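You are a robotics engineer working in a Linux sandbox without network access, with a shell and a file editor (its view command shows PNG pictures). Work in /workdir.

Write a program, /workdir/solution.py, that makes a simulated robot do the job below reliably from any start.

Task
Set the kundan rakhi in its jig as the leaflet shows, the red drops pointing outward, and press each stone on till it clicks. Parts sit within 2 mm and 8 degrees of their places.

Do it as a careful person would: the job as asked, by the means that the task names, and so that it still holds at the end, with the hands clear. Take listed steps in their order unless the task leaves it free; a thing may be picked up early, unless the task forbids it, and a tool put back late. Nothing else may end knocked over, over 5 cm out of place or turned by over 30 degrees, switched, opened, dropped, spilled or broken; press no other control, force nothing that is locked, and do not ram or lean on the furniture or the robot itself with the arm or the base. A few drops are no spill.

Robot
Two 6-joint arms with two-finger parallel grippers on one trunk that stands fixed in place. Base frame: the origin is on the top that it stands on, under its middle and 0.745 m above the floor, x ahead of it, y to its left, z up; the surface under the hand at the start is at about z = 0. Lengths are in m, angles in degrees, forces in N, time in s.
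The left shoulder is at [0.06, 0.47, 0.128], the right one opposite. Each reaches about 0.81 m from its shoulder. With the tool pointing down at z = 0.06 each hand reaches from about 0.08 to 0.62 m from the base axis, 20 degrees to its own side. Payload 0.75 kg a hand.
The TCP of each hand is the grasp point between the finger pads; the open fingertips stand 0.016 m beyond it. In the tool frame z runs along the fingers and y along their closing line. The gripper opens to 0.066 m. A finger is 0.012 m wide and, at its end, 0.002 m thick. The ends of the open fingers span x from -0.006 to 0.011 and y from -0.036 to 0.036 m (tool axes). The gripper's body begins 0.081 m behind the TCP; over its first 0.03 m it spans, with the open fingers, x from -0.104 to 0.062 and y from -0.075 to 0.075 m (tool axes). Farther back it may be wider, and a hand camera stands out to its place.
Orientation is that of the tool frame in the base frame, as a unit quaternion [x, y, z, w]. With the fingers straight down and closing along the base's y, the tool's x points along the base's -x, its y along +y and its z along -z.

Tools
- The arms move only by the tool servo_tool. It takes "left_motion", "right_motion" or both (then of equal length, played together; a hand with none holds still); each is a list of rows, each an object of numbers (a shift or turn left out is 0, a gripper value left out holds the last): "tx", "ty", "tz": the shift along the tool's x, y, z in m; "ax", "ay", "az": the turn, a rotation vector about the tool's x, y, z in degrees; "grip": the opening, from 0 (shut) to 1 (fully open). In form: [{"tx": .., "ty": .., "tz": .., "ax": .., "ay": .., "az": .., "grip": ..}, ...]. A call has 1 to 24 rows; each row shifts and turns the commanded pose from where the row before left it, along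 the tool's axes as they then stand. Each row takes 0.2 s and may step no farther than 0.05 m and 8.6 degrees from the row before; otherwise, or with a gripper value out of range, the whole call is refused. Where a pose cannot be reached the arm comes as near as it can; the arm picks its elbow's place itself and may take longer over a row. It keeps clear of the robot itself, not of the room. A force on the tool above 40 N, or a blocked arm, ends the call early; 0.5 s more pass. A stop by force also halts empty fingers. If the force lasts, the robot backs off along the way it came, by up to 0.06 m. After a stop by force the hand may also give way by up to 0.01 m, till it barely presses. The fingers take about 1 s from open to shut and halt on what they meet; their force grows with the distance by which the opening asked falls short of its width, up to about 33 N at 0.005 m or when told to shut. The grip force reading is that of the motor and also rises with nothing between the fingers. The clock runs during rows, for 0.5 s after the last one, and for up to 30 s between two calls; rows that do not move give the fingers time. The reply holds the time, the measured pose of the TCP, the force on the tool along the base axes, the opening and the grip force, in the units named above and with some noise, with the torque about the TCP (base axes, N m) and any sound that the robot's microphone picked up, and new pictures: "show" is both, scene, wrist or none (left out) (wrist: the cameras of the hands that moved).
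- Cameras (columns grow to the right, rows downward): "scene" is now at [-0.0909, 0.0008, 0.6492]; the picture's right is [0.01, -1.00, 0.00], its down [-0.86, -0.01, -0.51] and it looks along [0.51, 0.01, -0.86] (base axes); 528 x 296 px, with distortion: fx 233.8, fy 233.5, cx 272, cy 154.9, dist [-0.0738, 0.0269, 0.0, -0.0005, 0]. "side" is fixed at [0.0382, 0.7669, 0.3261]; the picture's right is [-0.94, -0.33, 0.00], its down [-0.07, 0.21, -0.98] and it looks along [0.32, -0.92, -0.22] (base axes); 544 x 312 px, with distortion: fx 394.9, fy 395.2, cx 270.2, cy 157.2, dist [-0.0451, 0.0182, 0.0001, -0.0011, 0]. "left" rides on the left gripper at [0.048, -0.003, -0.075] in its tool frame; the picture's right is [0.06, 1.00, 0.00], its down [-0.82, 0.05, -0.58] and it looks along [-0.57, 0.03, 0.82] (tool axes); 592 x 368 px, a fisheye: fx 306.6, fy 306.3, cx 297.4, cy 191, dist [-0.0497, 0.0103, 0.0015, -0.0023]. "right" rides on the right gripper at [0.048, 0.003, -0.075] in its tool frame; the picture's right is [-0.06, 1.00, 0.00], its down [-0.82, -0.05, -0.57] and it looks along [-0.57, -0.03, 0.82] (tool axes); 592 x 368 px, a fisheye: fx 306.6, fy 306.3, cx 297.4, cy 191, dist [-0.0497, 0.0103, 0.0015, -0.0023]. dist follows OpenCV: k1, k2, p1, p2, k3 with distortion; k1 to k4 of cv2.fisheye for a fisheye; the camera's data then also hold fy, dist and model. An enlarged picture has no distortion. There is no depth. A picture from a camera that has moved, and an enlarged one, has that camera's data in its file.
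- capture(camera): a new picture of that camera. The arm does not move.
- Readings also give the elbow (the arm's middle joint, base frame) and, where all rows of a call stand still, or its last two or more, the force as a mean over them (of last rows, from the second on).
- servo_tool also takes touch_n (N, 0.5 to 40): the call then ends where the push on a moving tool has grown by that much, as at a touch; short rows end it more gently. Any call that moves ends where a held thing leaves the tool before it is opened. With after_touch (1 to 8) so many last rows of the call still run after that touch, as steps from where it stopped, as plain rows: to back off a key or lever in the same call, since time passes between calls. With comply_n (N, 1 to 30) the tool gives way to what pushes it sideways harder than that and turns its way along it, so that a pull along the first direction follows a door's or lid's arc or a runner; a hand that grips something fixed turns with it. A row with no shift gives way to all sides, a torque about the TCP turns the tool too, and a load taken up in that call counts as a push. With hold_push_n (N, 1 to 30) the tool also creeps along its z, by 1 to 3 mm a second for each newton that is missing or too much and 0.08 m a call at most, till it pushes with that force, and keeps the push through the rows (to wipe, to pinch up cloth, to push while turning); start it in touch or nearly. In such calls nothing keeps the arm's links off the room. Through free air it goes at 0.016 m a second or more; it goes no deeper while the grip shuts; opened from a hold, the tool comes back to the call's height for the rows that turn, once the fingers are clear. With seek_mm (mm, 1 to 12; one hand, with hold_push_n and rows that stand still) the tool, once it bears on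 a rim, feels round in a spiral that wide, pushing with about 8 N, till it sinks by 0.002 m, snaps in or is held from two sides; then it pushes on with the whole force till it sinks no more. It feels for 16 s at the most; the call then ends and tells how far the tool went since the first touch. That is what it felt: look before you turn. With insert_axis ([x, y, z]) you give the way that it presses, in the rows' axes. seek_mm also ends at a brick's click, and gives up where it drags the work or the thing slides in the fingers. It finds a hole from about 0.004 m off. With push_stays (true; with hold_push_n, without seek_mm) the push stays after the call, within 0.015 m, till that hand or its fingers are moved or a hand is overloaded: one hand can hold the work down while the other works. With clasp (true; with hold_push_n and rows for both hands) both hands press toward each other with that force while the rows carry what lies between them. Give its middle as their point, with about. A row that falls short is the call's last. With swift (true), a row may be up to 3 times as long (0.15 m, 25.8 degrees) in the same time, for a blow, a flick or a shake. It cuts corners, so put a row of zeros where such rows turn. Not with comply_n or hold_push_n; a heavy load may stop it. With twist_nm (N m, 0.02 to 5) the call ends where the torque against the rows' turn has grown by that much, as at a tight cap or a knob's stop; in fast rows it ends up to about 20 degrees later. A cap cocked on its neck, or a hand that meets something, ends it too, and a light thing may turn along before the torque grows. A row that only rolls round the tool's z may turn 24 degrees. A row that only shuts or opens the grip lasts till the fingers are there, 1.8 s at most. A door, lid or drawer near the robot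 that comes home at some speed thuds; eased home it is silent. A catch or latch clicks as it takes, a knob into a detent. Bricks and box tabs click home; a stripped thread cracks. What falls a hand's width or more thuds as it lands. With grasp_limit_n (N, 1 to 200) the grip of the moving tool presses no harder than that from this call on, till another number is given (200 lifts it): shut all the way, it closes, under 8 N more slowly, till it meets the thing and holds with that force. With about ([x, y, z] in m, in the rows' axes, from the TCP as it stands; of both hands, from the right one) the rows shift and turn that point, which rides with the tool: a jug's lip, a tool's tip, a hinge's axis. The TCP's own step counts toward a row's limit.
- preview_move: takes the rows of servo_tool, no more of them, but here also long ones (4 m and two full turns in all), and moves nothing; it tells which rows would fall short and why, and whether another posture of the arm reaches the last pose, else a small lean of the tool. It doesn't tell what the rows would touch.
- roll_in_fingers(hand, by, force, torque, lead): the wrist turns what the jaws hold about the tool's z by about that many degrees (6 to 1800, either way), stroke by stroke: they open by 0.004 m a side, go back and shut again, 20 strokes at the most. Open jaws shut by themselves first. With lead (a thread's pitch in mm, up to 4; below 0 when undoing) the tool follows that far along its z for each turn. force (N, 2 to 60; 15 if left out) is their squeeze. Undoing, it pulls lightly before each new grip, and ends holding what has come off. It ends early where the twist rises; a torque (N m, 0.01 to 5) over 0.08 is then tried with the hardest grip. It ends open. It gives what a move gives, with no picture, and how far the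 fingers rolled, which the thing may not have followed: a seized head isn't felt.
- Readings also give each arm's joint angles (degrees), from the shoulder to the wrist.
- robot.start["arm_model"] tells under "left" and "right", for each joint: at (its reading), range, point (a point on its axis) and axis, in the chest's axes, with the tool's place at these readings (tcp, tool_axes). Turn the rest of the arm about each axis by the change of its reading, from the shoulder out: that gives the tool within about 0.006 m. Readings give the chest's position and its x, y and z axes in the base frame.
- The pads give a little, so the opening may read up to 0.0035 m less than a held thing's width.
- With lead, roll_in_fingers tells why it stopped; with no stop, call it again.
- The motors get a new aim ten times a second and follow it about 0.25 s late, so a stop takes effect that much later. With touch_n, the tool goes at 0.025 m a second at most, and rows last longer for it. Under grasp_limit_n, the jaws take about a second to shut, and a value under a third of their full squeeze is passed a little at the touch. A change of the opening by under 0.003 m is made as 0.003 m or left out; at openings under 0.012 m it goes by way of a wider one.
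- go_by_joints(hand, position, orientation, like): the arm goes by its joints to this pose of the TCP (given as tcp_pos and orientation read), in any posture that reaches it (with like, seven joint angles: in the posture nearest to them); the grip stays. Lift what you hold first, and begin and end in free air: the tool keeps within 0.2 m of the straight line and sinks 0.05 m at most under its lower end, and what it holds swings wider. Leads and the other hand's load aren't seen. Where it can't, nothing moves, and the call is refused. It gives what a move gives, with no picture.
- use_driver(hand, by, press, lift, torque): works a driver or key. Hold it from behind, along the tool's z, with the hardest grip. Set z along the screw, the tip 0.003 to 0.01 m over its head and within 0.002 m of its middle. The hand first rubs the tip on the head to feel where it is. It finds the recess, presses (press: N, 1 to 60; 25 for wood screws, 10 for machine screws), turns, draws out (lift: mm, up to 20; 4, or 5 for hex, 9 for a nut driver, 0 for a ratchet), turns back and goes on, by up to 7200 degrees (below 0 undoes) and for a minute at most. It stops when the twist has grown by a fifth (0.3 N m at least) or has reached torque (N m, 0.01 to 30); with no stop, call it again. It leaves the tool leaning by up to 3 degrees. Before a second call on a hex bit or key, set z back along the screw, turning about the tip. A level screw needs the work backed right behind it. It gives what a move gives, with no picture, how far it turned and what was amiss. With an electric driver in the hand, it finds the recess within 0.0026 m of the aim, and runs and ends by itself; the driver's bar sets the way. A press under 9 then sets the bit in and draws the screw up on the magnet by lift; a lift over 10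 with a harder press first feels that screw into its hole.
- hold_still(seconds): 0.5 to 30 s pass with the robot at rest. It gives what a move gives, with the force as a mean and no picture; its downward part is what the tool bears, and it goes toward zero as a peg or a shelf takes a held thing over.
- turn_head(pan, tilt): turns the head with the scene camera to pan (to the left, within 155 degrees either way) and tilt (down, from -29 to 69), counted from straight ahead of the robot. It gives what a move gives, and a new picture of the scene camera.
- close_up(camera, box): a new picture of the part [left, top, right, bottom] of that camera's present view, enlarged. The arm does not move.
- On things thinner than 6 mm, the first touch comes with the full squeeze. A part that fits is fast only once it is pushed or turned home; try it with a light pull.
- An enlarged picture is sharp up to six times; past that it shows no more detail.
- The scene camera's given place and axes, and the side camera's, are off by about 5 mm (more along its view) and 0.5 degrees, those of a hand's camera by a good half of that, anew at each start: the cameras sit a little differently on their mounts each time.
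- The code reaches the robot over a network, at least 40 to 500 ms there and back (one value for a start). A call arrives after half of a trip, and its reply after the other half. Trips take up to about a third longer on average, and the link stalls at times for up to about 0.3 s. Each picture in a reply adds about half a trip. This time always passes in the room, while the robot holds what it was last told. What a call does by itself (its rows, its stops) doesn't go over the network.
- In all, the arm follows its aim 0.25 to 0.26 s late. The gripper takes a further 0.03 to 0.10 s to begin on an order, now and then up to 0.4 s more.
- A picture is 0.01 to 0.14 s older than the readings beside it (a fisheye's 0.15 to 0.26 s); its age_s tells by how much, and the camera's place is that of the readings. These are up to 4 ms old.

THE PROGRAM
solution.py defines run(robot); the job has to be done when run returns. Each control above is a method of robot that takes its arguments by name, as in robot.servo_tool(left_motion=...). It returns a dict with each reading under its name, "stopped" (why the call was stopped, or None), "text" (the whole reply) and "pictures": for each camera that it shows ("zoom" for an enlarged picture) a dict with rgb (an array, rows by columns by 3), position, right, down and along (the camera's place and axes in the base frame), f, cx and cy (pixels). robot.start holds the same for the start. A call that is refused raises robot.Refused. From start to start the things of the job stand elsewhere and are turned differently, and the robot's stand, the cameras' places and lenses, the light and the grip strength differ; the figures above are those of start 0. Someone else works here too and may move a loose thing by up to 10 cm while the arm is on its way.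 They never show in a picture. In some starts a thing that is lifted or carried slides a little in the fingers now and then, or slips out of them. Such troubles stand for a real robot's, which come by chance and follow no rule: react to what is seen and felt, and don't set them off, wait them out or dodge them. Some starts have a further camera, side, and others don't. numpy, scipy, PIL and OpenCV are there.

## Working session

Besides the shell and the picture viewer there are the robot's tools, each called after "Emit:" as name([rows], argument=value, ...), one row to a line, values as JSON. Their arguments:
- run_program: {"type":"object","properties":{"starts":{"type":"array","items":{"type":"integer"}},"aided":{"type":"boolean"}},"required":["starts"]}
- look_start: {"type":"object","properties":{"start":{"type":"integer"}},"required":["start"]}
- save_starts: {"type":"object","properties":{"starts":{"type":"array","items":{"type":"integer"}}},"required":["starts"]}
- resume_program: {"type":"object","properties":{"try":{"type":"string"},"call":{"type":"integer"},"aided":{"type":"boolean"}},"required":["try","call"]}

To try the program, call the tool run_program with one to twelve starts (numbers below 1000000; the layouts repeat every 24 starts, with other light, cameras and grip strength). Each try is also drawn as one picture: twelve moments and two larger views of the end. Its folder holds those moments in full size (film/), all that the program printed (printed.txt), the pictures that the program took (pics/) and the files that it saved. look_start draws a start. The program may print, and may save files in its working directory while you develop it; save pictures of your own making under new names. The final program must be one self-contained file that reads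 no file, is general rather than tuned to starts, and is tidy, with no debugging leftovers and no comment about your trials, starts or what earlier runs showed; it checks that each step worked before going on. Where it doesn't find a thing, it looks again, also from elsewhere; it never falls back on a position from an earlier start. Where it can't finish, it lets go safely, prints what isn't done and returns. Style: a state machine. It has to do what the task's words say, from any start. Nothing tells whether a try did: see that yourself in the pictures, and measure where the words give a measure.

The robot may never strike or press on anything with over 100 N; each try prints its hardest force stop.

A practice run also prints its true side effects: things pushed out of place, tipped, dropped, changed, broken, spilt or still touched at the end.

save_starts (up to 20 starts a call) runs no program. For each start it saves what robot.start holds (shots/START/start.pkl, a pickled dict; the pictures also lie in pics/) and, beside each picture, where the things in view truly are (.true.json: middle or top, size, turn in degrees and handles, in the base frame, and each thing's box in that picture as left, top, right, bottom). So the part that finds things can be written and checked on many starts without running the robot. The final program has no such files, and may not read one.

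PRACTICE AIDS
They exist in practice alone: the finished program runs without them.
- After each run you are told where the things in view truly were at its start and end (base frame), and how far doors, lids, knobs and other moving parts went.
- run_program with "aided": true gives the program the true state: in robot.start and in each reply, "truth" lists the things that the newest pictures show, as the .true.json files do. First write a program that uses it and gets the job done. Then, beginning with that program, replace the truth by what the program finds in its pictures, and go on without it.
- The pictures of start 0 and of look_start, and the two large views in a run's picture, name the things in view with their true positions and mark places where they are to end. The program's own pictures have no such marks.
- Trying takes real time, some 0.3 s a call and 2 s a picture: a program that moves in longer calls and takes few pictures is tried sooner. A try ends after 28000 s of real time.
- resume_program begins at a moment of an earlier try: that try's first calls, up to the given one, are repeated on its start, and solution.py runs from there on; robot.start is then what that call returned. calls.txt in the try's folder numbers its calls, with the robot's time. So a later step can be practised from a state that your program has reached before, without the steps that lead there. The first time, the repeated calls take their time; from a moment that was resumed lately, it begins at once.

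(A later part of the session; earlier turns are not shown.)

Emit:
run_program(starts=[9,0,8])

```text
start 9: the program ran to its end; ended at 624 s after 490 calls; force stops 0; side effects: none; picture: runs/015_start9/film.png
truly, at the start (base frame, m): crystal border middle [0.385, 0.145, 0.023], turned -90.0 degrees; ball chain border middle [0.303, 0.22, 0.023], turned -90.0 degrees; ruby border middle [0.385, 0.22, 0.023], turned -90.0 degrees; centre tile middle [0.315, 0.147, 0.022], turned -90.0 degrees; drop stone middle [0.408, -0.095, 0.024], turned 0.0 degrees; drop stone middle [0.408, -0.175, 0.024], turned 0.0 degrees; drop stone middle [0.364, -0.135, 0.024], turned 0.0 degrees; drop stone middle [0.32, -0.215, 0.024], turned 0.0 degrees; round stone middle [0.405, -0.135, 0.024], turned -90.0 degrees; round stone middle [0.361, -0.215, 0.024], turned -90.0 degrees; round stone middle [0.317, -0.095, 0.024], turned -90.0 degrees; round stone middle [0.317, -0.175, 0.024], turned -90.0 degrees; round stone middle [0.361, -0.175, 0.024], turned -90.0 degrees; rakhi backing middle [0.298, 0.015, 0.034], turned -90.0 degrees; rakhi tie middle [0.255, 0.119, 0.014]; rakhi board middle [0.323, 0.015, 0.014], turned -90.0 degrees
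truly, at the end (base frame, m): crystal border middle [0.299, 0.013, 0.031], turned -44.0 degrees; ball chain border middle [0.299, 0.013, 0.034], turned -43.0 degrees; ruby border middle [0.299, 0.013, 0.037], turned -133.0 degrees; centre tile middle [0.299, 0.013, 0.04], turned -43.0 degrees; drop stone middle [0.277, 0.035, 0.032], turned 134.0 degrees; drop stone middle [0.321, 0.035, 0.033], turned 47.0 degrees; drop stone middle [0.277, -0.009, 0.033], turned -136.0 degrees; drop stone middle [0.321, -0.009, 0.034], turned -42.0 degrees; round stone middle [0.299, 0.05, 0.032], turned -44.0 degrees; round stone middle [0.336, 0.013, 0.034], turned -134.0 degrees; round stone middle [0.262, 0.013, 0.032], turned -135.0 degrees; round stone middle [0.299, -0.024, 0.034], turned -46.0 degrees; round stone middle [0.299, 0.013, 0.046], turned -47.0 degrees; orange t-shirt middle [0.321, 0.454, 0.032], its own corners (two of the hem, then the upper outer ends) [[0.242, 0.45, 0.001], [0.314, 0.458, 0.001], [0.37, 0.356, 0.001], [0.266, 0.531, 0.001]], the middle of its top edge [0.405, 0.432, 0.005], 20% lying open; rakhi tie middle [0.256, 0.117, 0.014]

start 0: the program ran to its end; ended at 686 s after 449 calls; force stops 1, the hardest at 40 N; side effects: rk round1 is still touched; picture: runs/015_start0/film.png
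truly, at the start (base frame, m): crystal border middle [0.385, 0.195, 0.023], turned -90.0 degrees; ball chain border middle [0.303, 0.27, 0.023], turned -90.0 degrees; ruby border middle [0.385, 0.27, 0.023], turned -90.0 degrees; centre tile middle [0.315, 0.197, 0.022], turned -90.0 degrees; drop stone middle [0.408, -0.045, 0.024], turned 0.0 degrees; drop stone middle [0.408, -0.125, 0.024], turned 0.0 degrees; drop stone middle [0.364, -0.085, 0.024], turned 0.0 degrees; drop stone middle [0.32, -0.165, 0.024], turned 0.0 degrees; round stone middle [0.405, -0.085, 0.024], turned -90.0 degrees; round stone middle [0.361, -0.165, 0.024], turned -90.0 degrees; round stone middle [0.317, -0.045, 0.024], turned -90.0 degrees; round stone middle [0.317, -0.125, 0.024], turned -90.0 degrees; round stone middle [0.361, -0.125, 0.024], turned -90.0 degrees; rakhi backing middle [0.298, 0.065, 0.034], turned -90.0 degrees; rakhi tie middle [0.255, 0.169, 0.014]; rakhi board middle [0.323, 0.065, 0.014], turned -90.0 degrees
truly, at the end (base frame, m): crystal border middle [0.298, 0.063, 0.03], turned -137.0 degrees; ball chain border middle [0.298, 0.063, 0.033], turned -137.0 degrees; ruby border middle [0.298, 0.063, 0.036], turned -137.0 degrees; centre tile middle [0.298, 0.064, 0.038], turned -137.0 degrees; drop stone middle [0.275, 0.042, 0.031], turned -138.0 degrees; drop stone middle [0.32, 0.085, 0.031], turned 44.0 degrees; drop stone middle [0.276, 0.086, 0.031], turned 134.0 degrees; drop stone middle [0.319, 0.041, 0.031], turned -46.0 degrees; round stone middle [0.405, -0.086, 0.024], turned -90.0 degrees; round stone middle [0.334, -0.471, 0.243], turned -126.0 degrees; round stone middle [0.335, 0.062, 0.031], turned -46.0 degrees; round stone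 middle [0.317, -0.126, 0.024], turned -90.0 degrees; round stone middle [0.298, 0.063, 0.044], turned -90.0 degrees; orange t-shirt middle [0.321, 0.505, 0.032], its own corners (two of the hem, then the upper outer ends) [[0.242, 0.5, 0.001], [0.314, 0.508, 0.001], [0.37, 0.406, 0.001], [0.266, 0.581, 0.001]], the middle of its top edge [0.405, 0.482, 0.005], 20% lying open; rakhi tie middle [0.256, 0.168, 0.014]
Not done: green stone, green stone, green stone

start 8: the program ran to its end; ended at 113 s after 69 calls; force stops 0; side effects: rk disc was pushed out of place; rk disc is still touched; picture: runs/015_start8/film.png
truly, at the start (base frame, m): crystal border middle [0.435, -0.005, 0.023], turned -90.0 degrees; ball chain border middle [0.353, 0.07, 0.023], turned -90.0 degrees; ruby border middle [0.435, 0.07, 0.023], turned -90.0 degrees; centre tile middle [0.365, -0.003, 0.022], turned -90.0 degrees; drop stone middle [0.458, -0.325, 0.024], turned 0.0 degrees; drop stone middle [0.414, -0.285, 0.024], turned 0.0 degrees; drop stone middle [0.37, -0.365, 0.024], turned 0.0 degrees; round stone middle [0.455, -0.285, 0.024], turned -90.0 degrees; round stone middle [0.411, -0.365, 0.024], turned -90.0 degrees; round stone middle [0.367, -0.245, 0.024], turned -90.0 degrees; round stone middle [0.367, -0.325, 0.024], turned -90.0 degrees; round stone middle [0.411, -0.325, 0.024], turned -90.0 degrees; orange t-shirt middle [0.371, 0.305, 0.032], its own corners (two of the hem, then the upper outer ends) [[0.292, 0.3, 0.001], [0.364, 0.308, 0.001], [0.42, 0.206, 0.001], [0.316, 0.381, 0.001]], the middle of its top edge [0.455, 0.282, 0.005], 20% lying open; rakhi tie middle [0.308, -0.237, 0.014]; rakhi backing middle [0.348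, -0.135, 0.034], turned -90.0 degrees; rakhi board middle [0.373, -0.135, 0.014], turned -90.0 degrees
truly, at the end (base frame, m): crystal border middle [0.325, -0.463, 0.248], turned 1.0 degrees; ball chain border middle [0.353, 0.07, 0.023], turned -90.0 degrees; ruby border middle [0.435, 0.07, 0.023], turned -90.0 degrees; centre tile middle [0.365, -0.003, 0.022], turned -90.0 degrees; drop stone middle [0.414, -0.285, 0.024], turned 0.0 degrees; round stone middle [0.367, -0.245, 0.024], turned -90.0 degrees; round stone middle [0.367, -0.325, 0.024], turned -90.0 degrees; round stone middle [0.411, -0.325, 0.024], turned -90.0 degrees; rakhi backing middle [0.325, -0.463, 0.252], turned -133.0 degrees; rakhi tie middle [0.368, -0.398, 0.184]; rakhi tie middle [0.285, -0.498, 0.166]; orange t-shirt middle [0.371, 0.305, 0.032], its own corners (two of the hem, then the upper outer ends) [[0.292, 0.3, 0.001], [0.364, 0.308, 0.001], [0.42, 0.206, 0.001], [0.316, 0.381, 0.001]], the middle of its top edge [0.455, 0.282, 0.005], 20% lying open; rakhi board middle [0.373, -0.135, 0.014], turned -90.0 degrees
Not done: crystal border, ball chain border, ruby border, centre tile, white stone, red drop stone, red drop stone, red drop stone, red drop stone, green stone, green stone, green stone, green stone
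```

```bash
cd /workdir && cat runs/015_start9/notes.txt | cut -c1-150
```

```text
[0 0s] survey crystal border
[8 8s]   jig [289.35  13.3   19.  ] 30
[8 8s] choose crystal border
[8 8s]   plan left 2.0 5.2 [372.56 141.21  20.  ] tilt 0
[8 8s] calibrate crystal border
[10 16s]    cal0 [ 8.98 11.05 -0.57  1.58  1.58  1.06] 0.87 195
[10 16s]    refit 0.87 195
[13 24s]    cal [ 2.4  -1.87  0.76 -1.14 -0.3  -0.08] 0.7 216
[15 28s]    cal [ 0.45  1.16 -0.54  0.34 -0.96  0.09] 0.86 262
[17 32s]    cal [0.43 0.25 0.08 0.78 0.56 0.05] 0.92 267
[19 36s]    cal [-0.17 -0.12 -0.11  0.13  0.35  0.15] 0.86 253
[21 42s]    cal [-0.03  0.12  0.07  0.04 -0.02  0.04] 0.99 281
[23 47s]    cal [ 0.11 -0.51  0.49  0.12 -0.28 -0.04] 0.83 241
[25 51s]    cal [-0.28 -0.07  0.22  0.2  -0.07  0.02] 0.98 277
[27 56s]    cal [ 0.02 -0.14  0.32  0.81  0.03 -0.08] 0.92 265
[29 60s]    cal [-0.25  0.22 -0.1  -0.03 -0.18 -0.01] 0.95 267
[33 69s]    fingers [-0.04  0.31 -0.3   0.03  0.05  0.42] 0.78 122
[35 71s]    fingers [ 0.35  0.14 -0.8   0.18 -0.24  0.81] 0.75 180
[35 71s]   offsets [ 1.62  0.15 -0.24 -0.71 -1.73 -0.9 ] mount [-0.01 -0.26  1.09 -0.09  0.27 -0.28] B [293.81   9.19  26.36   0.    -0.    -1.21]
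[35 71s] choose crystal border
[35 71s]   plan left 0.0 5.2 [377.03 137.09  19.36] tilt 0
[35 71s] locate crystal border
[37 75s]    locate [ 6.9   0.05 -0.02  0.24 -0.46  0.16] 0.83 593
[37 75s] take crystal border
[39 76s]    near [-0.05 -0.04 -0.22  0.25 -0.62  0.02] 0.71 747
[47 86s]   settled 1.3 3 [-0.11  0.05  0.58] [-0.19  0.05 -0.16]
[48 86s]    between [ 0.03  0.19  0.4  -0.1  -0.3  -0.12] 0.76 779
[49 88s]    width -1.3
[49 88s] bring crystal border
[52 93s]    held [ 0.15  0.85  0.92 -0.07 -0.26 -0.25] 0.72 676
[53 93s]    backing [-0.37  0.35 -0.07  0.16 -0.03  0.17] 0.89 214
[65 106s]   settled 1.3 4 [ 0.   -0.55  0.43] [-0.11 -0.37  0.01]
[66 106s]    held [-0.45  0.09 -0.18  0.15 -0.07  0.01] 0.69 648
[67 106s]    backing [-0.17 -0.38  0.02  0.14 -0.07 -0.02] 0.91 230
[67 106s]    hover [-0.43 -0.16  5.74 -0.19 -0.17  0.02]
[67 106s] lower crystal border
[68 108s]    push 0 [-0.29 -0.32  3.99 -0.43 -0.14  0.06] 3.5
[69 109s]    push 1 [-0.16  0.59  1.98 -0.22 -0.05  0.06] 4.3
[69 109s] release crystal border
[72 114s] inspect crystal border
[73 114s]    backing [-0.29  0.51  0.1   0.15 -0.02  0.17] 0.88 285
[74 114s]    SEATED [-0.3   0.09  0.03 -0.37  0.1  -0.19] 0.63 615
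[74 114s] choose ball chain border
[74 114s]   plan left 0.0 0.2 [297.29 212.36  19.41] tilt 0
[74 114s] locate ball chain border
[76 118s]    locate [ 6.37  1.88  0.31  0.66 -0.2  -0.15] 0.85 288
[76 118s] take ball chain border
[78 120s]    near [ 0.09  0.13 -0.05 -0.28 -0.03 -0.22] 0.75 364
[82 125s]   settled 1 3 [-0.07 -0.51  0.19] [0.1  0.08 0.2 ]
[83 125s]    between [-0.39 -0.11 -0.12 -0.36 -0.1   0.04] 0.7 333
[84 127s]    width -1.3
[84 127s] bring ball chain border
[87 132s]    held [-0.46 -0.27  0.99  0.07  1.06 -0.07] 0.64 212
[88 132s]    backing [-0.28 -0.13 -0.19  0.14 -0.03  0.  ] 0.89 217
[91 137s]   settled 1 2 [ 0.05 -0.17  0.71] [-0.2   0.04 -0.1 ]
[92 137s]    held [ 0.14  0.36  0.89  0.57 -1.36  0.28] 0.61 217
[93 137s]    backing [ 0.2   0.12  0.18  0.14 -0.03  0.08] 0.88 216
[93 137s]    hover [-0.15  0.27  6.92  0.6  -1.57  0.3 ]
[93 137s] lower ball chain border
[94 138s]    push 0 [-1.64  0.27  3.49 -0.03 -0.14 -0.03] 5.3
[95 140s]    push 1 [-1.72  0.2   3.39 -0.03 -0.14 -0.03] 4.9
[96 141s]    push 2 [-1.62  0.23  3.32 -0.47  0.05 -0.08] 6.4
[97 142s]    push 3 [-1.47  0.83  3.21 -0.32 -0.01  0.07] 4.9
[98 143s]    push 5 [-1.4   0.9   3.21 -0.32 -0.01  0.07] 7.5
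[99 144s]    push 7 [-1.38  0.91  3.21 -0.28 -0.12  0.07] 9.5
[99 144s] release ball chain border
[102 149s] inspect ball chain border
[103 149s]    backing [ 0.36  0.53 -0.17  0.18  0.01 -0.2 ] 0.88 273
[104 149s]    SEATED [-0.34  1.05  2.09  1.31 -0.78  0.07] 0.47 145
[104 149s] choose ruby border
[104 149s]   plan left 0.0 0.6 [377.29 212.85  19.24] tilt 0
[104 149s] locate ruby border
[106 153s]    locate [ 8.66 -0.42  0.34 -0.03  0.19 -0.25] 0.8 361
[106 153s] take ruby border
[108 154s]    near [-0.24 -0.3  -0.2  -0.04  0.38  0.09] 0.72 666
[111 158s]   settled 1 2 [-0.26 -0.01 -0.31] [0.14 0.01 0.1 ]
[112 158s]    between [0.04 0.01 0.14 0.08 0.34 0.02] 0.66 590
[113 160s]    width -1.2
[113 160s] bring ruby border
[116 165s]    held [ 0.37 -0.11  0.9   0.66 -0.3   0.27] 0.67 471
[117 165s]    backing [ 0.13 -0.04  0.07  0.07  0.01  0.07] 0.9 227
[122 171s]   settled 1 4 [-0.11  0.16 -0.48] [-0.55  0.29 -0.14]
[123 171s]    held [ 0.15 -0.09 -0.06 -0.42  0.17 -0.1 ] 0.77 561
[124 171s]    backing [ 0.07 -0.05  0.06  0.15 -0.09 -0.04] 0.87 218
[124 171s]    hover [-0.2  -0.27  4.89  0.    0.47  0.05]
[124 171s] lower ruby border
[125 173s]    push 0 [ 0.6  -0.82  4.87 -0.17  0.2   0.06] 0.6
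[126 174s]    push 1 [ 0.25 -0.33  2.86 -0.17  0.2   0.05] -0.3
[127 175s]    push 2 [-0.07 -0.4   1.27 -0.13  0.09  0.05] 2.4
[127 175s] release ruby border
[130 181s] inspect ruby border
[131 181s]    backing [ 0.03  0.01 -0.01  0.19  0.    0.16] 0.86 262
[132 181s]    SEATED [-0.03 -0.31 -0.37  0.18 -0.63 -0.04] 0.77 544
[132 181s] choose centre tile
[132 181s]   plan left 0.0 0.8 [310.18 140.68  19.36] tilt 0
[132 181s] locate centre tile
[134 185s]    locate [ 3.79  0.28  0.39  0.02  0.14 -0.43] 0.94 443
[134 185s] take centre tile
[136 187s]    near [-0.13  0.02 -0.56 -0.32 -0.13  0.02] 0.87 697
[139 190s]   settled 1 2 [ 0.65 -0.43 -0.22] [-0.07  0.01  0.03]
[140 190s]    between [ 0.25  0.02  0.08 -0.33 -0.3   0.07] 0.9 726
[141 193s]    width -0.7
[141 193s] bring centre tile
[144 197s]    held [-0.1   0.82 -0.09 -0.22  0.08  0.07] 0.88 570
[145 197s]    backing [-0.01  0.08 -0.01  0.11 -0.01  0.05] 0.89 206
[147 201s]   settled 1 1 [0.29 0.21 0.71] [-0.47  0.26 -0.08]
[148 201s]    held [-0.43  0.19 -0.58  0.19  0.05 -0.09] 0.87 537
[149 201s]    backing [-0.14  0.25 -0.34  0.08 -0.07  0.03] 0.85 199
[149 201s]    hover [-0.18 -0.04  8.85  0.54 -0.41 -0.05]
[149 201s] lower centre tile
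[150 202s]    push 0 [-0.48 -0.16  2.1  -0.05 -0.    0.05] -1.2
[151 204s]    push 1 [-0.3   0.1   1.62 -0.35  0.12  0.05] -0.5
[151 204s] release centre tile
[154 210s] inspect centre tile
[155 210s]    backing [-0.39 -0.62  0.25  0.2   0.04 -0.51] 0.79 233
[156 210s]    SEATED [ 0.39  0.22 -0.56 -0.46 -0.02  0.52] 0.9 537
[156 210s] choose white stone
[156 210s]   plan right 2.0 0.7 [ 353.38 -174.08   20.  ] tilt 0
[157 215s] calibrate white stone
[159 220s]    cal0 [ 4.78  7.46  8.62  2.07  2.36 -2.83] 0.83 161
[159 220s]    refit 0.83 163
[162 229s]    cal [-6.62 -2.52  0.17  0.29  0.6  -0.03] 0.8 207
[164 233s]    cal [ 1.64  2.9  -0.27  0.51 -0.66 -0.15] 0.86 248
[166 237s]    cal [-0.88  0.27 -0.12 -0.14  0.33 -0.29] 0.84 221
[168 241s]    cal [-0.16 -0.03 -0.04  0.32  0.44  0.09] 0.91 258
[170 247s]    cal [-0.27 -0.03 -0.01  0.1   0.08 -0.06] 0.92 226
[172 252s]    cal [ 0.48 -0.4  -0.45 -0.17  0.09 -0.13] 0.94 228
[174 258s]    cal [-0.09 -0.06 -0.12  0.27  0.03  0.06] 0.91 236
[176 262s]    cal [-0.19  0.17  0.03 -0.08  0.09  0.08] 0.82 214
[178 266s]    cal [ 0.16 -0.13 -0.    0.28  0.43 -0.05] 0.89 246
[182 276s]    fingers [-0.16  0.28 -0.08 -0.39  0.03  0.44] 0.84 123
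[184 278s]    fingers [-0.12  0.02  0.28 -0.28 -0.07  0.23] 0.67 167
[184 278s]   offsets [ 1.14  0.48 -0.22 -2.77  1.18 -1.77] mount [ 1.84 -4.58  3.4  -0.05  0.27 -0.3 ] B [291.31  14.24  26.57   0.     0.     0.45]
[184 278s] choose white stone
[184 278s]   plan right 0.0 0.7 [ 355.35 -173.13   19.57] tilt 0
[184 278s] locate white stone
[186 281s]    locate [ 0.37 -2.9   0.17  0.25 -0.09  0.28] 0.87 151
[186 281s] take white stone
[188 283s]    near [ 0.22  0.04 -0.11  0.33  0.1   0.21] 0.85 261
[191 287s]   settled 1 2 [ 0.57 -0.46 -0.12] [ 0.11  0.04 -0.31]
[192 287s]    between [-0.08 -0.32 -0.46  0.29  0.21 -0.24] 0.77 258
[193 289s]    width -1.2
[193 289s] bring white stone
[196 293s]    held [-0.06  0.15  0.44  3.03  0.81  0.21] 0.72 96
[197 293s]    backing [ 0.14 -0.33 -0.47  0.06  0.21  0.15] 0.85 209
[204 302s]   settled 1.3 2 [-0.35 -0.28  0.36] [ 0.2   0.24 -0.38]
[205 302s]    held [-0.01 -0.49  0.1   0.01  0.3   0.45] 0.67 111
[206 302s]    backing [ 0.1  -0.23  0.24  0.05  0.19  0.01] 0.84 205
[206 302s]    hover [-0.36 -0.19  5.73 -0.29  0.36  0.82]
[206 302s] press white stone
[207 303s]    push 0 [ 1.53  0.01  4.42  0.02 -0.28  0.08] -0.1
[208 304s]    push 3 [ 0.66 -0.35  1.73  0.03 -0.05 -0.07] 2.0
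[209 306s]    push 6 [ 0.16 -0.38  1.41  0.15 -0.05 -0.06] 3.0
[210 307s]   heard snap
[210 307s]    push 9 [-0.08 -0.38  0.1   0.61  0.06 -0.2 ] 4.7
[211 308s]    relaxed [-0.71 -0.28  1.19  0.26  0.17 -0.15] -2.1
[211 308s] release white stone
[214 312s] inspect white stone
[215 312s]    backing [ 0.47 -1.05  0.12  0.05  0.18  1.04] 0.86 242
[216 312s]    SEATED [-0.27 -0.28  1.02 -0.69 -0.03 -2.7 ] 0.77 117
[216 312s] choose red drop stone
[216 312s]   plan right 0.8 0.4 [ 400.45 -174.53   19.46] tilt 4
[216 312s] locate red drop stone
[219 320s]    locate [-0.73 -1.74 -1.18 -0.02  0.12 -1.03] 0.85 171
[219 320s] take red drop stone
[221 321s]    near [-0.48  0.84  0.82  0.21  0.21 -0.22] 0.78 284
[225 326s]   settled 1 3 [-0.46  0.25 -0.2 ] [ 0.04 -0.01 -0.07]
[226 326s]    between [ 0.14 -0.17 -0.19  0.17  0.18  0.07] 0.82 319
[227 328s]    width -1.2
[227 328s] bring red drop stone
[230 333s]    held [ 0.21 -0.35  0.43  0.23  0.34  0.2 ] 0.83 183
[231 333s]    backing [-0.24  0.08 -0.44 -0.03  0.2   0.16] 0.78 152
[233 336s]   settled 1 1 [-0.29 -0.18 -0.45] [0.45 0.45 0.01]
[234 336s]    held [ 0.41 -0.54 -0.9   0.09  0.5  -1.17] 0.85 185
[235 336s]    backing [ 0.12 -0.15  0.16 -0.07  0.18 -0.06] 0.82 141
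[235 336s]    hover [ 0.08 -0.22  4.5  -0.33  0.93 -1.16]
[235 336s] press red drop stone
[236 338s]    push 0 [ 0.77  0.41  1.34 -0.05 -0.06  0.05] -0.6
[237 339s]    push 3 [-0.65 -0.23  1.52  0.06 -0.1   0.07] -3.1
[238 340s]    push 6 [-0.46 -0.06  1.1   0.13 -0.25  0.13] 5.6
[239 341s]    push 9 [-0.49 -0.1   1.08  0.19 -0.4   0.14] 6.3
[240 342s]   heard snap
[240 342s]    push 12 [-0.28  0.02 -0.05  0.3  -0.45  0.05] 10.9
[241 343s]    relaxed [-0.11 -0.32  1.38  0.15 -0.51 -0.01] -4.5
[241 343s] release red drop stone
[244 348s] inspect red drop stone
[245 348s]    backing [ 0.12 -0.01  0.17  0.06  0.16 -0.56] 0.78 160
[246 348s]    SEATED [-0.15 -0.17  0.43  0.05  0.18  1.95] 0.81 254
[246 348s] choose red drop stone
[246 348s]   plan right 0.3 0.4 [ 314.51 -215.2    19.35] tilt 0
[246 348s] locate red drop stone
[248 352s]    locate [-2.55 -0.72  0.04  0.07  0.12 -0.48] 0.8 165
[248 352s] take red drop stone
[250 354s]    near [-0.44 -0.31  0.23  0.17  0.17 -0.05] 0.71 260
[254 359s]   settled 1 3 [ 0.03 -0.53  0.26] [0.09 0.03 0.03]
[255 359s]    between [ 0.18  0.07 -0.02  0.18  0.24 -0.33] 0.81 317
[256 360s]    width -1.2
[256 360s] bring red drop stone
[259 366s]    held [ 0.23 -0.13 -0.18  1.04  0.65  0.08] 0.71 142
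[260 366s]    backing [-0.75  0.39 -0.34  0.07  0.06 -0.2 ] 0.89 143
[263 370s]   settled 1 2 [-0.18  0.16  0.43] [-0.18 -0.14 -0.18]
[264 370s]    held [ 0.06 -0.   -0.29  0.24  0.19 -0.03] 0.74 175
[265 370s]    backing [ 0.1  -0.19  0.1   0.09  0.03  0.01] 0.89 144
[265 370s]    hover [-0.4   0.04  6.04  0.38  0.06  0.14]
[265 370s] press red drop stone
[266 371s]    push 0 [ 0.17 -0.22  5.41  0.25 -0.01  0.04] -0.7
[267 372s]    push 3 [ 0.37 -0.44  4.71  0.25 -0.01  0.05] 3.0
[268 373s]    push 6 [ 0.33 -1.3   1.33  0.04 -0.09  0.06] 4.1
[269 374s]   heard snap
[269 374s]    push 9 [ 0.18 -1.32 -0.47  0.04 -0.08  0.08] 7.2
[270 376s]    relaxed [ 0.28 -1.53  1.43 -0.06 -0.13 -0.09] -0.3
[270 376s] release red drop stone
[273 380s] inspect red drop stone
[274 380s]    backing [-0.21 -0.15  0.04  0.06 -0.07 -2.67] 0.85 159
[275 380s]    SEATED [-0.11 -0.07  0.6  -0.08 -0.09  2.24] 0.7 224
[275 380s] choose red drop stone
[275 380s]   plan right 0.1 0.4 [399.47 -95.66  19.15] tilt 0
[275 380s] locate red drop stone
[277 384s]    locate [-0.48 -0.01 -0.07  0.1   0.1   2.32] 0.79 159
[277 384s] take red drop stone
[279 386s]    near [-0.17 -0.2   0.14  0.2   0.22 -0.26] 0.76 278
[288 396s]   settled 1.3 3 [0.5  0.18 0.26] [-0.15 -0.03 -0.01]
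[289 396s]    between [ 0.02  0.14 -0.33  0.26  0.34 -0.16] 0.84 328
[290 398s]    width -1.2
[290 398s] bring red drop stone
[293 405s]    held [-0.12 -0.   -0.18 -0.62  0.62  0.14] 0.6 127
[294 405s]    backing [ 0.78  0.42 -0.11 -0.16 -0.12 -0.28] 0.88 161
[304 416s]   settled 1.3 3 [ 0.2  -0.14  0.02] [-0.23  0.46  0.01]
[305 416s]    held [-0.11 -0.26 -0.47 -0.13  0.38 -0.04] 0.71 177
[306 416s]    backing [ 0.12  0.12  0.18 -0.17 -0.07 -0.03] 0.88 141
[306 416s]    hover [-0.38 -0.11  5.35  0.07  0.87 -0.02]
[306 416s] press red drop stone
[307 418s]    push 0 [ 1.48  0.55  0.86 -0.05  0.08 -0.07] 0.4
[308 419s]    push 3 [ 1.31  0.92  0.47 -0.26 -0.27 -0.04] 0.1
[309 420s]    push 6 [ 1.51  1.28  0.38 -0.27 -0.28 -0.04] 6.0
[310 421s]   heard snap
[310 421s]    push 9 [ 0.92  2.03  0.12 -0.2  -0.12  0.12] -0.6
[311 422s]    relaxed [ 0.48  1.56  1.55 -0.25 -0.02  0.06] -5.3
[311 422s] release red drop stone
[314 427s] inspect red drop stone
[315 427s]    backing [-0.03  0.19  0.18 -0.17 -0.05  2.81] 0.83 173
[316 427s]    SEATED [-0.53 -0.01  0.92 -0.35  0.62  4.88] 0.51 164
[316 427s] choose red drop stone
[316 427s]   plan right 0.6 0.7 [ 357.32 -134.83   19.4 ] tilt 0
[316 427s] locate red drop stone
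[318 431s]    locate [-1.51 -1.01 -0.59 -0.05  0.25  0.01] 0.78 163
[318 431s] take red drop stone
[320 433s]    near [ 0.4   0.14  0.59 -0.01 -0.03 -0.14] 0.69 255
[324 438s]   settled 1 3 [0.48 0.01 0.01] [-0.07  0.08  0.06]
[325 438s]    between [-0.13  0.15 -0.21  0.03 -0.1   0.02] 0.59 235
[326 440s]    width -1.2
[326 440s] bring red drop stone
[330 448s]    held [-1.14  0.09  1.75  0.02  5.47 -0.22] 0.58 134
[331 448s]    backing [-0.79 -0.29  0.12 -0.15  0.36 -0.28] 0.86 130
[350 468s]   settled 1.8 5 [ 0.71 -0.25 -0.32] [0.38 0.13 0.09]
[351 468s]    held [-0.15  0.06 -0.7  -0.09 -0.32  0.32] 0.69 204
[352 468s]    backing [ 0.1   0.13  0.39 -0.2   0.33 -0.04] 0.88 97
[352 468s]    hover [-0.27  0.78  4.58  0.24 -0.44  0.3 ]
[352 468s] press red drop stone
[353 470s]    push 0 [ 0.06  0.06  1.36  0.14  0.01 -0.27] 2.9
[354 471s]    push 3 [ 0.64  0.41  0.52 -0.06  0.46 -0.25] 1.5
[355 472s]    push 6 [ 0.61  0.41  0.32 -0.01  0.57 -0.24] 7.3
[356 473s]    push 9 [ 0.82  0.52  0.34  0.09  0.52 -0.13] 5.6
[357 474s]    push 12 [ 0.74  0.58  0.17  0.28  0.69 -0.12] 10.4
[358 475s]   heard snap
[358 475s]    push 15 [ 0.39  0.65 -0.63  0.28  0.69 -0.11] 11.3
[359 476s]    relaxed [ 0.4   0.8  -0.06  0.1   0.52 -0.34] -4.6
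[359 476s] release red drop stone
[362 481s] inspect red drop stone
[363 481s]    backing [ 0.27 -0.5  -0.3  -0.04  0.26  0.82] 0.88 127
[364 481s]    SEATED [ 0.04  0.12  0.69  0.61  2.78 -1.6 ] 0.77 245
[364 481s] choose green stone
[364 481s]   plan right 0.5 1.1 [ 356.17 -214.28   19.62] tilt 4
[364 481s] locate green stone
[366 485s]    locate [-0.29 -1.96 -0.54 -0.3   0.33  0.28] 0.87 150
[366 485s] take green stone
[368 487s]    near [ 0.01 -0.14  0.07  0.07  0.32 -0.84] 0.75 228
[372 491s]   settled 1 3 [ 0.35  0.43 -0.18] [-0.08  0.23  0.19]
[373 491s]    between [ 0.19  0.14 -0.16  0.1   0.37  0.16] 0.78 260
[374 494s]    width -1.2
[374 494s] bring green stone
[377 499s]    held [ 0.4  -0.12  1.5  -0.56 -0.76 -0.09] 0.58 120
[378 499s]    backing [-0.42 -0.25 -0.65 -0.01  0.13  0.14] 0.86 140
[381 503s]   settled 1 2 [ 0.13 -0.06  0.73] [ 0.52 -0.01 -0.14]
[382 503s]    held [ 0.19  0.18  0.06 -0.1   0.09 -0.  ] 0.61 118
[383 503s]    backing [ 0.38  0.04  0.19  0.01  0.06 -0.02] 0.91 133
[383 503s]    hover [ 0.06 -0.05  6.55 -0.53 -0.26  0.12]
[383 503s] press green stone
[384 504s]    push 0 [-0.3  -0.1   1.45  0.35  0.1  -0.07] -1.1
[385 506s]    push 3 [-0.45 -0.24  1.15  0.35  0.1  -0.07] 2.3
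[386 507s]   heard snap
[386 507s]    push 6 [ 0.   -0.73  0.43  0.43  0.18 -0.04] -1.4
[387 508s]    relaxed [ 0.13 -0.22  5.05  0.36  0.1  -0.32] -1.2
[387 508s] release green stone
[390 512s] inspect green stone
[391 512s]    backing [ 2.25  1.48  1.92  0.05 -0.21 -0.4 ] 0.76 144
[392 512s]    SEATED [-0.43 -0.96  1.95  1.92 -1.59  0.07] 0.6 157
[392 512s] choose green stone
[392 512s]   plan right 1.4 1.1 [ 401.26 -133.42   21.08] tilt 8
[392 512s] locate green stone
[394 517s]    locate [-1.72 -2.45 -2.17 -0.44  0.39 -0.64] 0.83 142
[394 517s] take green stone
[396 518s]    near [-0.21 -0.24  0.21  0.06  0.35  0.39] 0.78 239
[400 523s]   settled 1 3 [ 0.16 -0.06 -0.24] [ 0.07 -0.08  0.05]
[401 523s]    between [-0.22  0.03  0.03 -0.05  0.26 -0.51] 0.72 240
[402 525s]    width -1.2
[402 525s] bring green stone
[405 530s]    held [-0.1  -0.47  0.11  0.49  1.75 -0.49] 0.68 145
[406 530s]    backing [ 0.39  0.05 -0.13  0.08 -0.47 -0.04] 0.91 129
[416 541s]   settled 1.3 2 [ 0.3   0.02 -0.21] [ 0.01  0.52 -0.1 ]
[417 541s]    held [-0.13 -0.24  0.13 -0.24 -0.36  0.61] 0.64 123
[418 541s]    backing [ 0.05 -0.22  0.15  0.09 -0.47  0.02] 0.95 122
[418 541s]    hover [ 0.26 -0.3   5.77 -0.64 -0.01  0.67]
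[418 541s] press green stone
[419 543s]    push 0 [ 0.4  -0.06  2.78 -0.12 -0.13  0.06] -0.8
[420 544s]    push 3 [-0.26 -0.41  1.14  0.12 -0.24 -0.07] 0.6
[421 545s]    push 6 [-1.55 -0.91  0.96  0.12 -0.01 -0.05] 1.5
[422 546s]    push 9 [-2.33 -2.34 -0.49 -0.09  0.35 -0.22] 7.6
[423 547s]    push 12 [-2.56 -2.37 -0.66 -0.21  0.23 -0.06] 7.1
[424 548s]   heard snap
[424 548s]    push 15 [-2.28 -2.09 -1.36 -0.21  0.22 -0.06] 13.1
[425 549s]    relaxed [-1.87 -2.16  0.03 -0.21  0.12 -0.31] -5.1
[425 549s] release green stone
[428 553s] inspect green stone
[429 553s]    backing [ 0.2  -3.27 -0.28 -0.32 -0.19 -1.8 ] 0.8 127
[430 553s]    SEATED [-0.1   0.55 -0.32 -1.98  0.71  1.51] 0.47 121
[430 553s] choose green stone
[430 553s]   plan right 0.0 0.7 [ 315.82 -177.13   20.82] tilt 0
[430 553s] locate green stone
[432 558s]    locate [-3.98  0.73 -1.56 -0.38  0.38  1.62] 0.82 144
[432 558s] take green stone
[434 559s]    near [-0.24 -0.25  0.43  0.06  0.35 -0.05] 0.83 258
[439 565s]   settled 1 4 [-0.13 -0.03  0.09] [ 0.09  0.3  -0.09]
[440 565s]    between [-0.01  0.05 -0.18 -0.    0.62 -0.23] 0.81 271
[441 567s]    width -1.2
[441 567s] bring green stone
[444 572s]    held [ 1.06  0.33  1.36  0.07  0.55 -0.42] 0.76 149
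[445 572s]    backing [-1.02  1.43 -1.13 -0.23 -0.03  0.24] 0.82 84
[449 577s]   settled 1 3 [ 0.18 -0.22  0.07] [-0.06  0.47 -0.22]
[450 577s]    held [-0.06 -0.23 -0.21 -0.02  0.23  0.  ] 0.66 141
[451 577s]    backing [-0.11  0.15 -0.6   0.02 -0.16  0.04] 1.0 77
[451 577s]    hover [-0.12 -0.7   6.63 -0.4   0.88  0.18]
[451 577s] press green stone
[452 578s]    push 0 [ 0.81  0.16  2.98 -0.12 -0.09 -0.34] 10.3
[453 580s]   heard snap
[453 580s]    push 3 [ 0.77  0.19  2.12  0.11 -0.31 -0.47] 11.2
[454 581s]    relaxed [ 0.8   0.12  2.17 -0.12 -0.32 -0.57] 7.2
[454 581s] release green stone
[457 585s] inspect green stone
[458 585s]    backing [ 0.43  1.48  1.01  0.12 -0.1  -0.04] 0.67 78
[459 585s]    SEATED [ 0.04 -1.13  1.9  -1.57 -1.17 -0.05] 0.75 190
[459 585s] choose green stone
[459 585s]   plan right 0.0 1.6 [314.27 -94.59  20.1 ] tilt 0
[459 585s] locate green stone
[461 589s]    locate [-2.96 -1.8  -0.9  -0.36  0.41  0.83] 0.82 143
[461 589s] take green stone
[463 590s]    near [ 0.09 -0.02  0.54  0.07  0.25  0.6 ] 0.83 258
[467 595s]   settled 1 3 [0.14 0.48 0.15] [ 0.37 -0.01 -0.19]
[468 595s]    between [-0.23 -0.19 -0.33  0.01  0.6  -0.2 ] 0.82 278
[469 597s]    width -1.2
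[469 597s] bring green stone
[472 602s]    held [-0.24 -0.56 -0.03  0.03  0.41 -0.64] 0.55 107
[473 602s]    backing [-0.62 -0.47  0.33 -0.03 -0.06  1.11] 0.75 80
[475 605s]   settled 1 1 [0.25 0.15 0.26] [ 0.3  -0.27 -0.11]
[476 605s]    held [ 0.67  0.   -1.03 -0.43  0.44  0.23] 0.63 135
[477 605s]    backing [ 0.47 -0.08 -0.64  0.06 -0.09  0.  ] 0.75 61
[477 605s]    hover [ 0.37  0.03  5.89 -0.53 -0.01  0.34]
[477 605s] press green stone
[478 607s]    push 0 [ 0.43  0.46  0.45 -0.13 -0.    0.03] 0.3
[479 608s]    push 3 [ 0.43  0.46  0.25 -0.13 -0.    0.03] 3.4
[480 609s]    push 6 [ 0.43  0.46  0.05 -0.13 -0.    0.03] 7.5
[481 610s]    push 9 [ 0.43  0.18 -0.04 -0.13 -0.    0.04] 7.5
[482 611s]    push 12 [ 0.23 -0.19 -0.41 -0.04 -0.25  0.04] 11.6
[483 612s]   heard snap
[483 612s]    push 15 [ 0.13 -0.59 -1.32 -0.13 -0.16  0.05] 16.7
[484 613s]    relaxed [ 0.78 -1.66 -0.37 -0.45 -0.33  0.03] -1.4
[484 613s] release green stone
[487 618s] inspect green stone
[488 618s]    backing [-1.02 -1.14  1.49 -0.02 -0.45  0.01] 0.68 82
[489 618s]    SEATED [ 0.37 -0.12 -0.59 -0.13 -1.41 -0.31] 0.72 201
[489 618s] choose 
[489 618s] finish 
```

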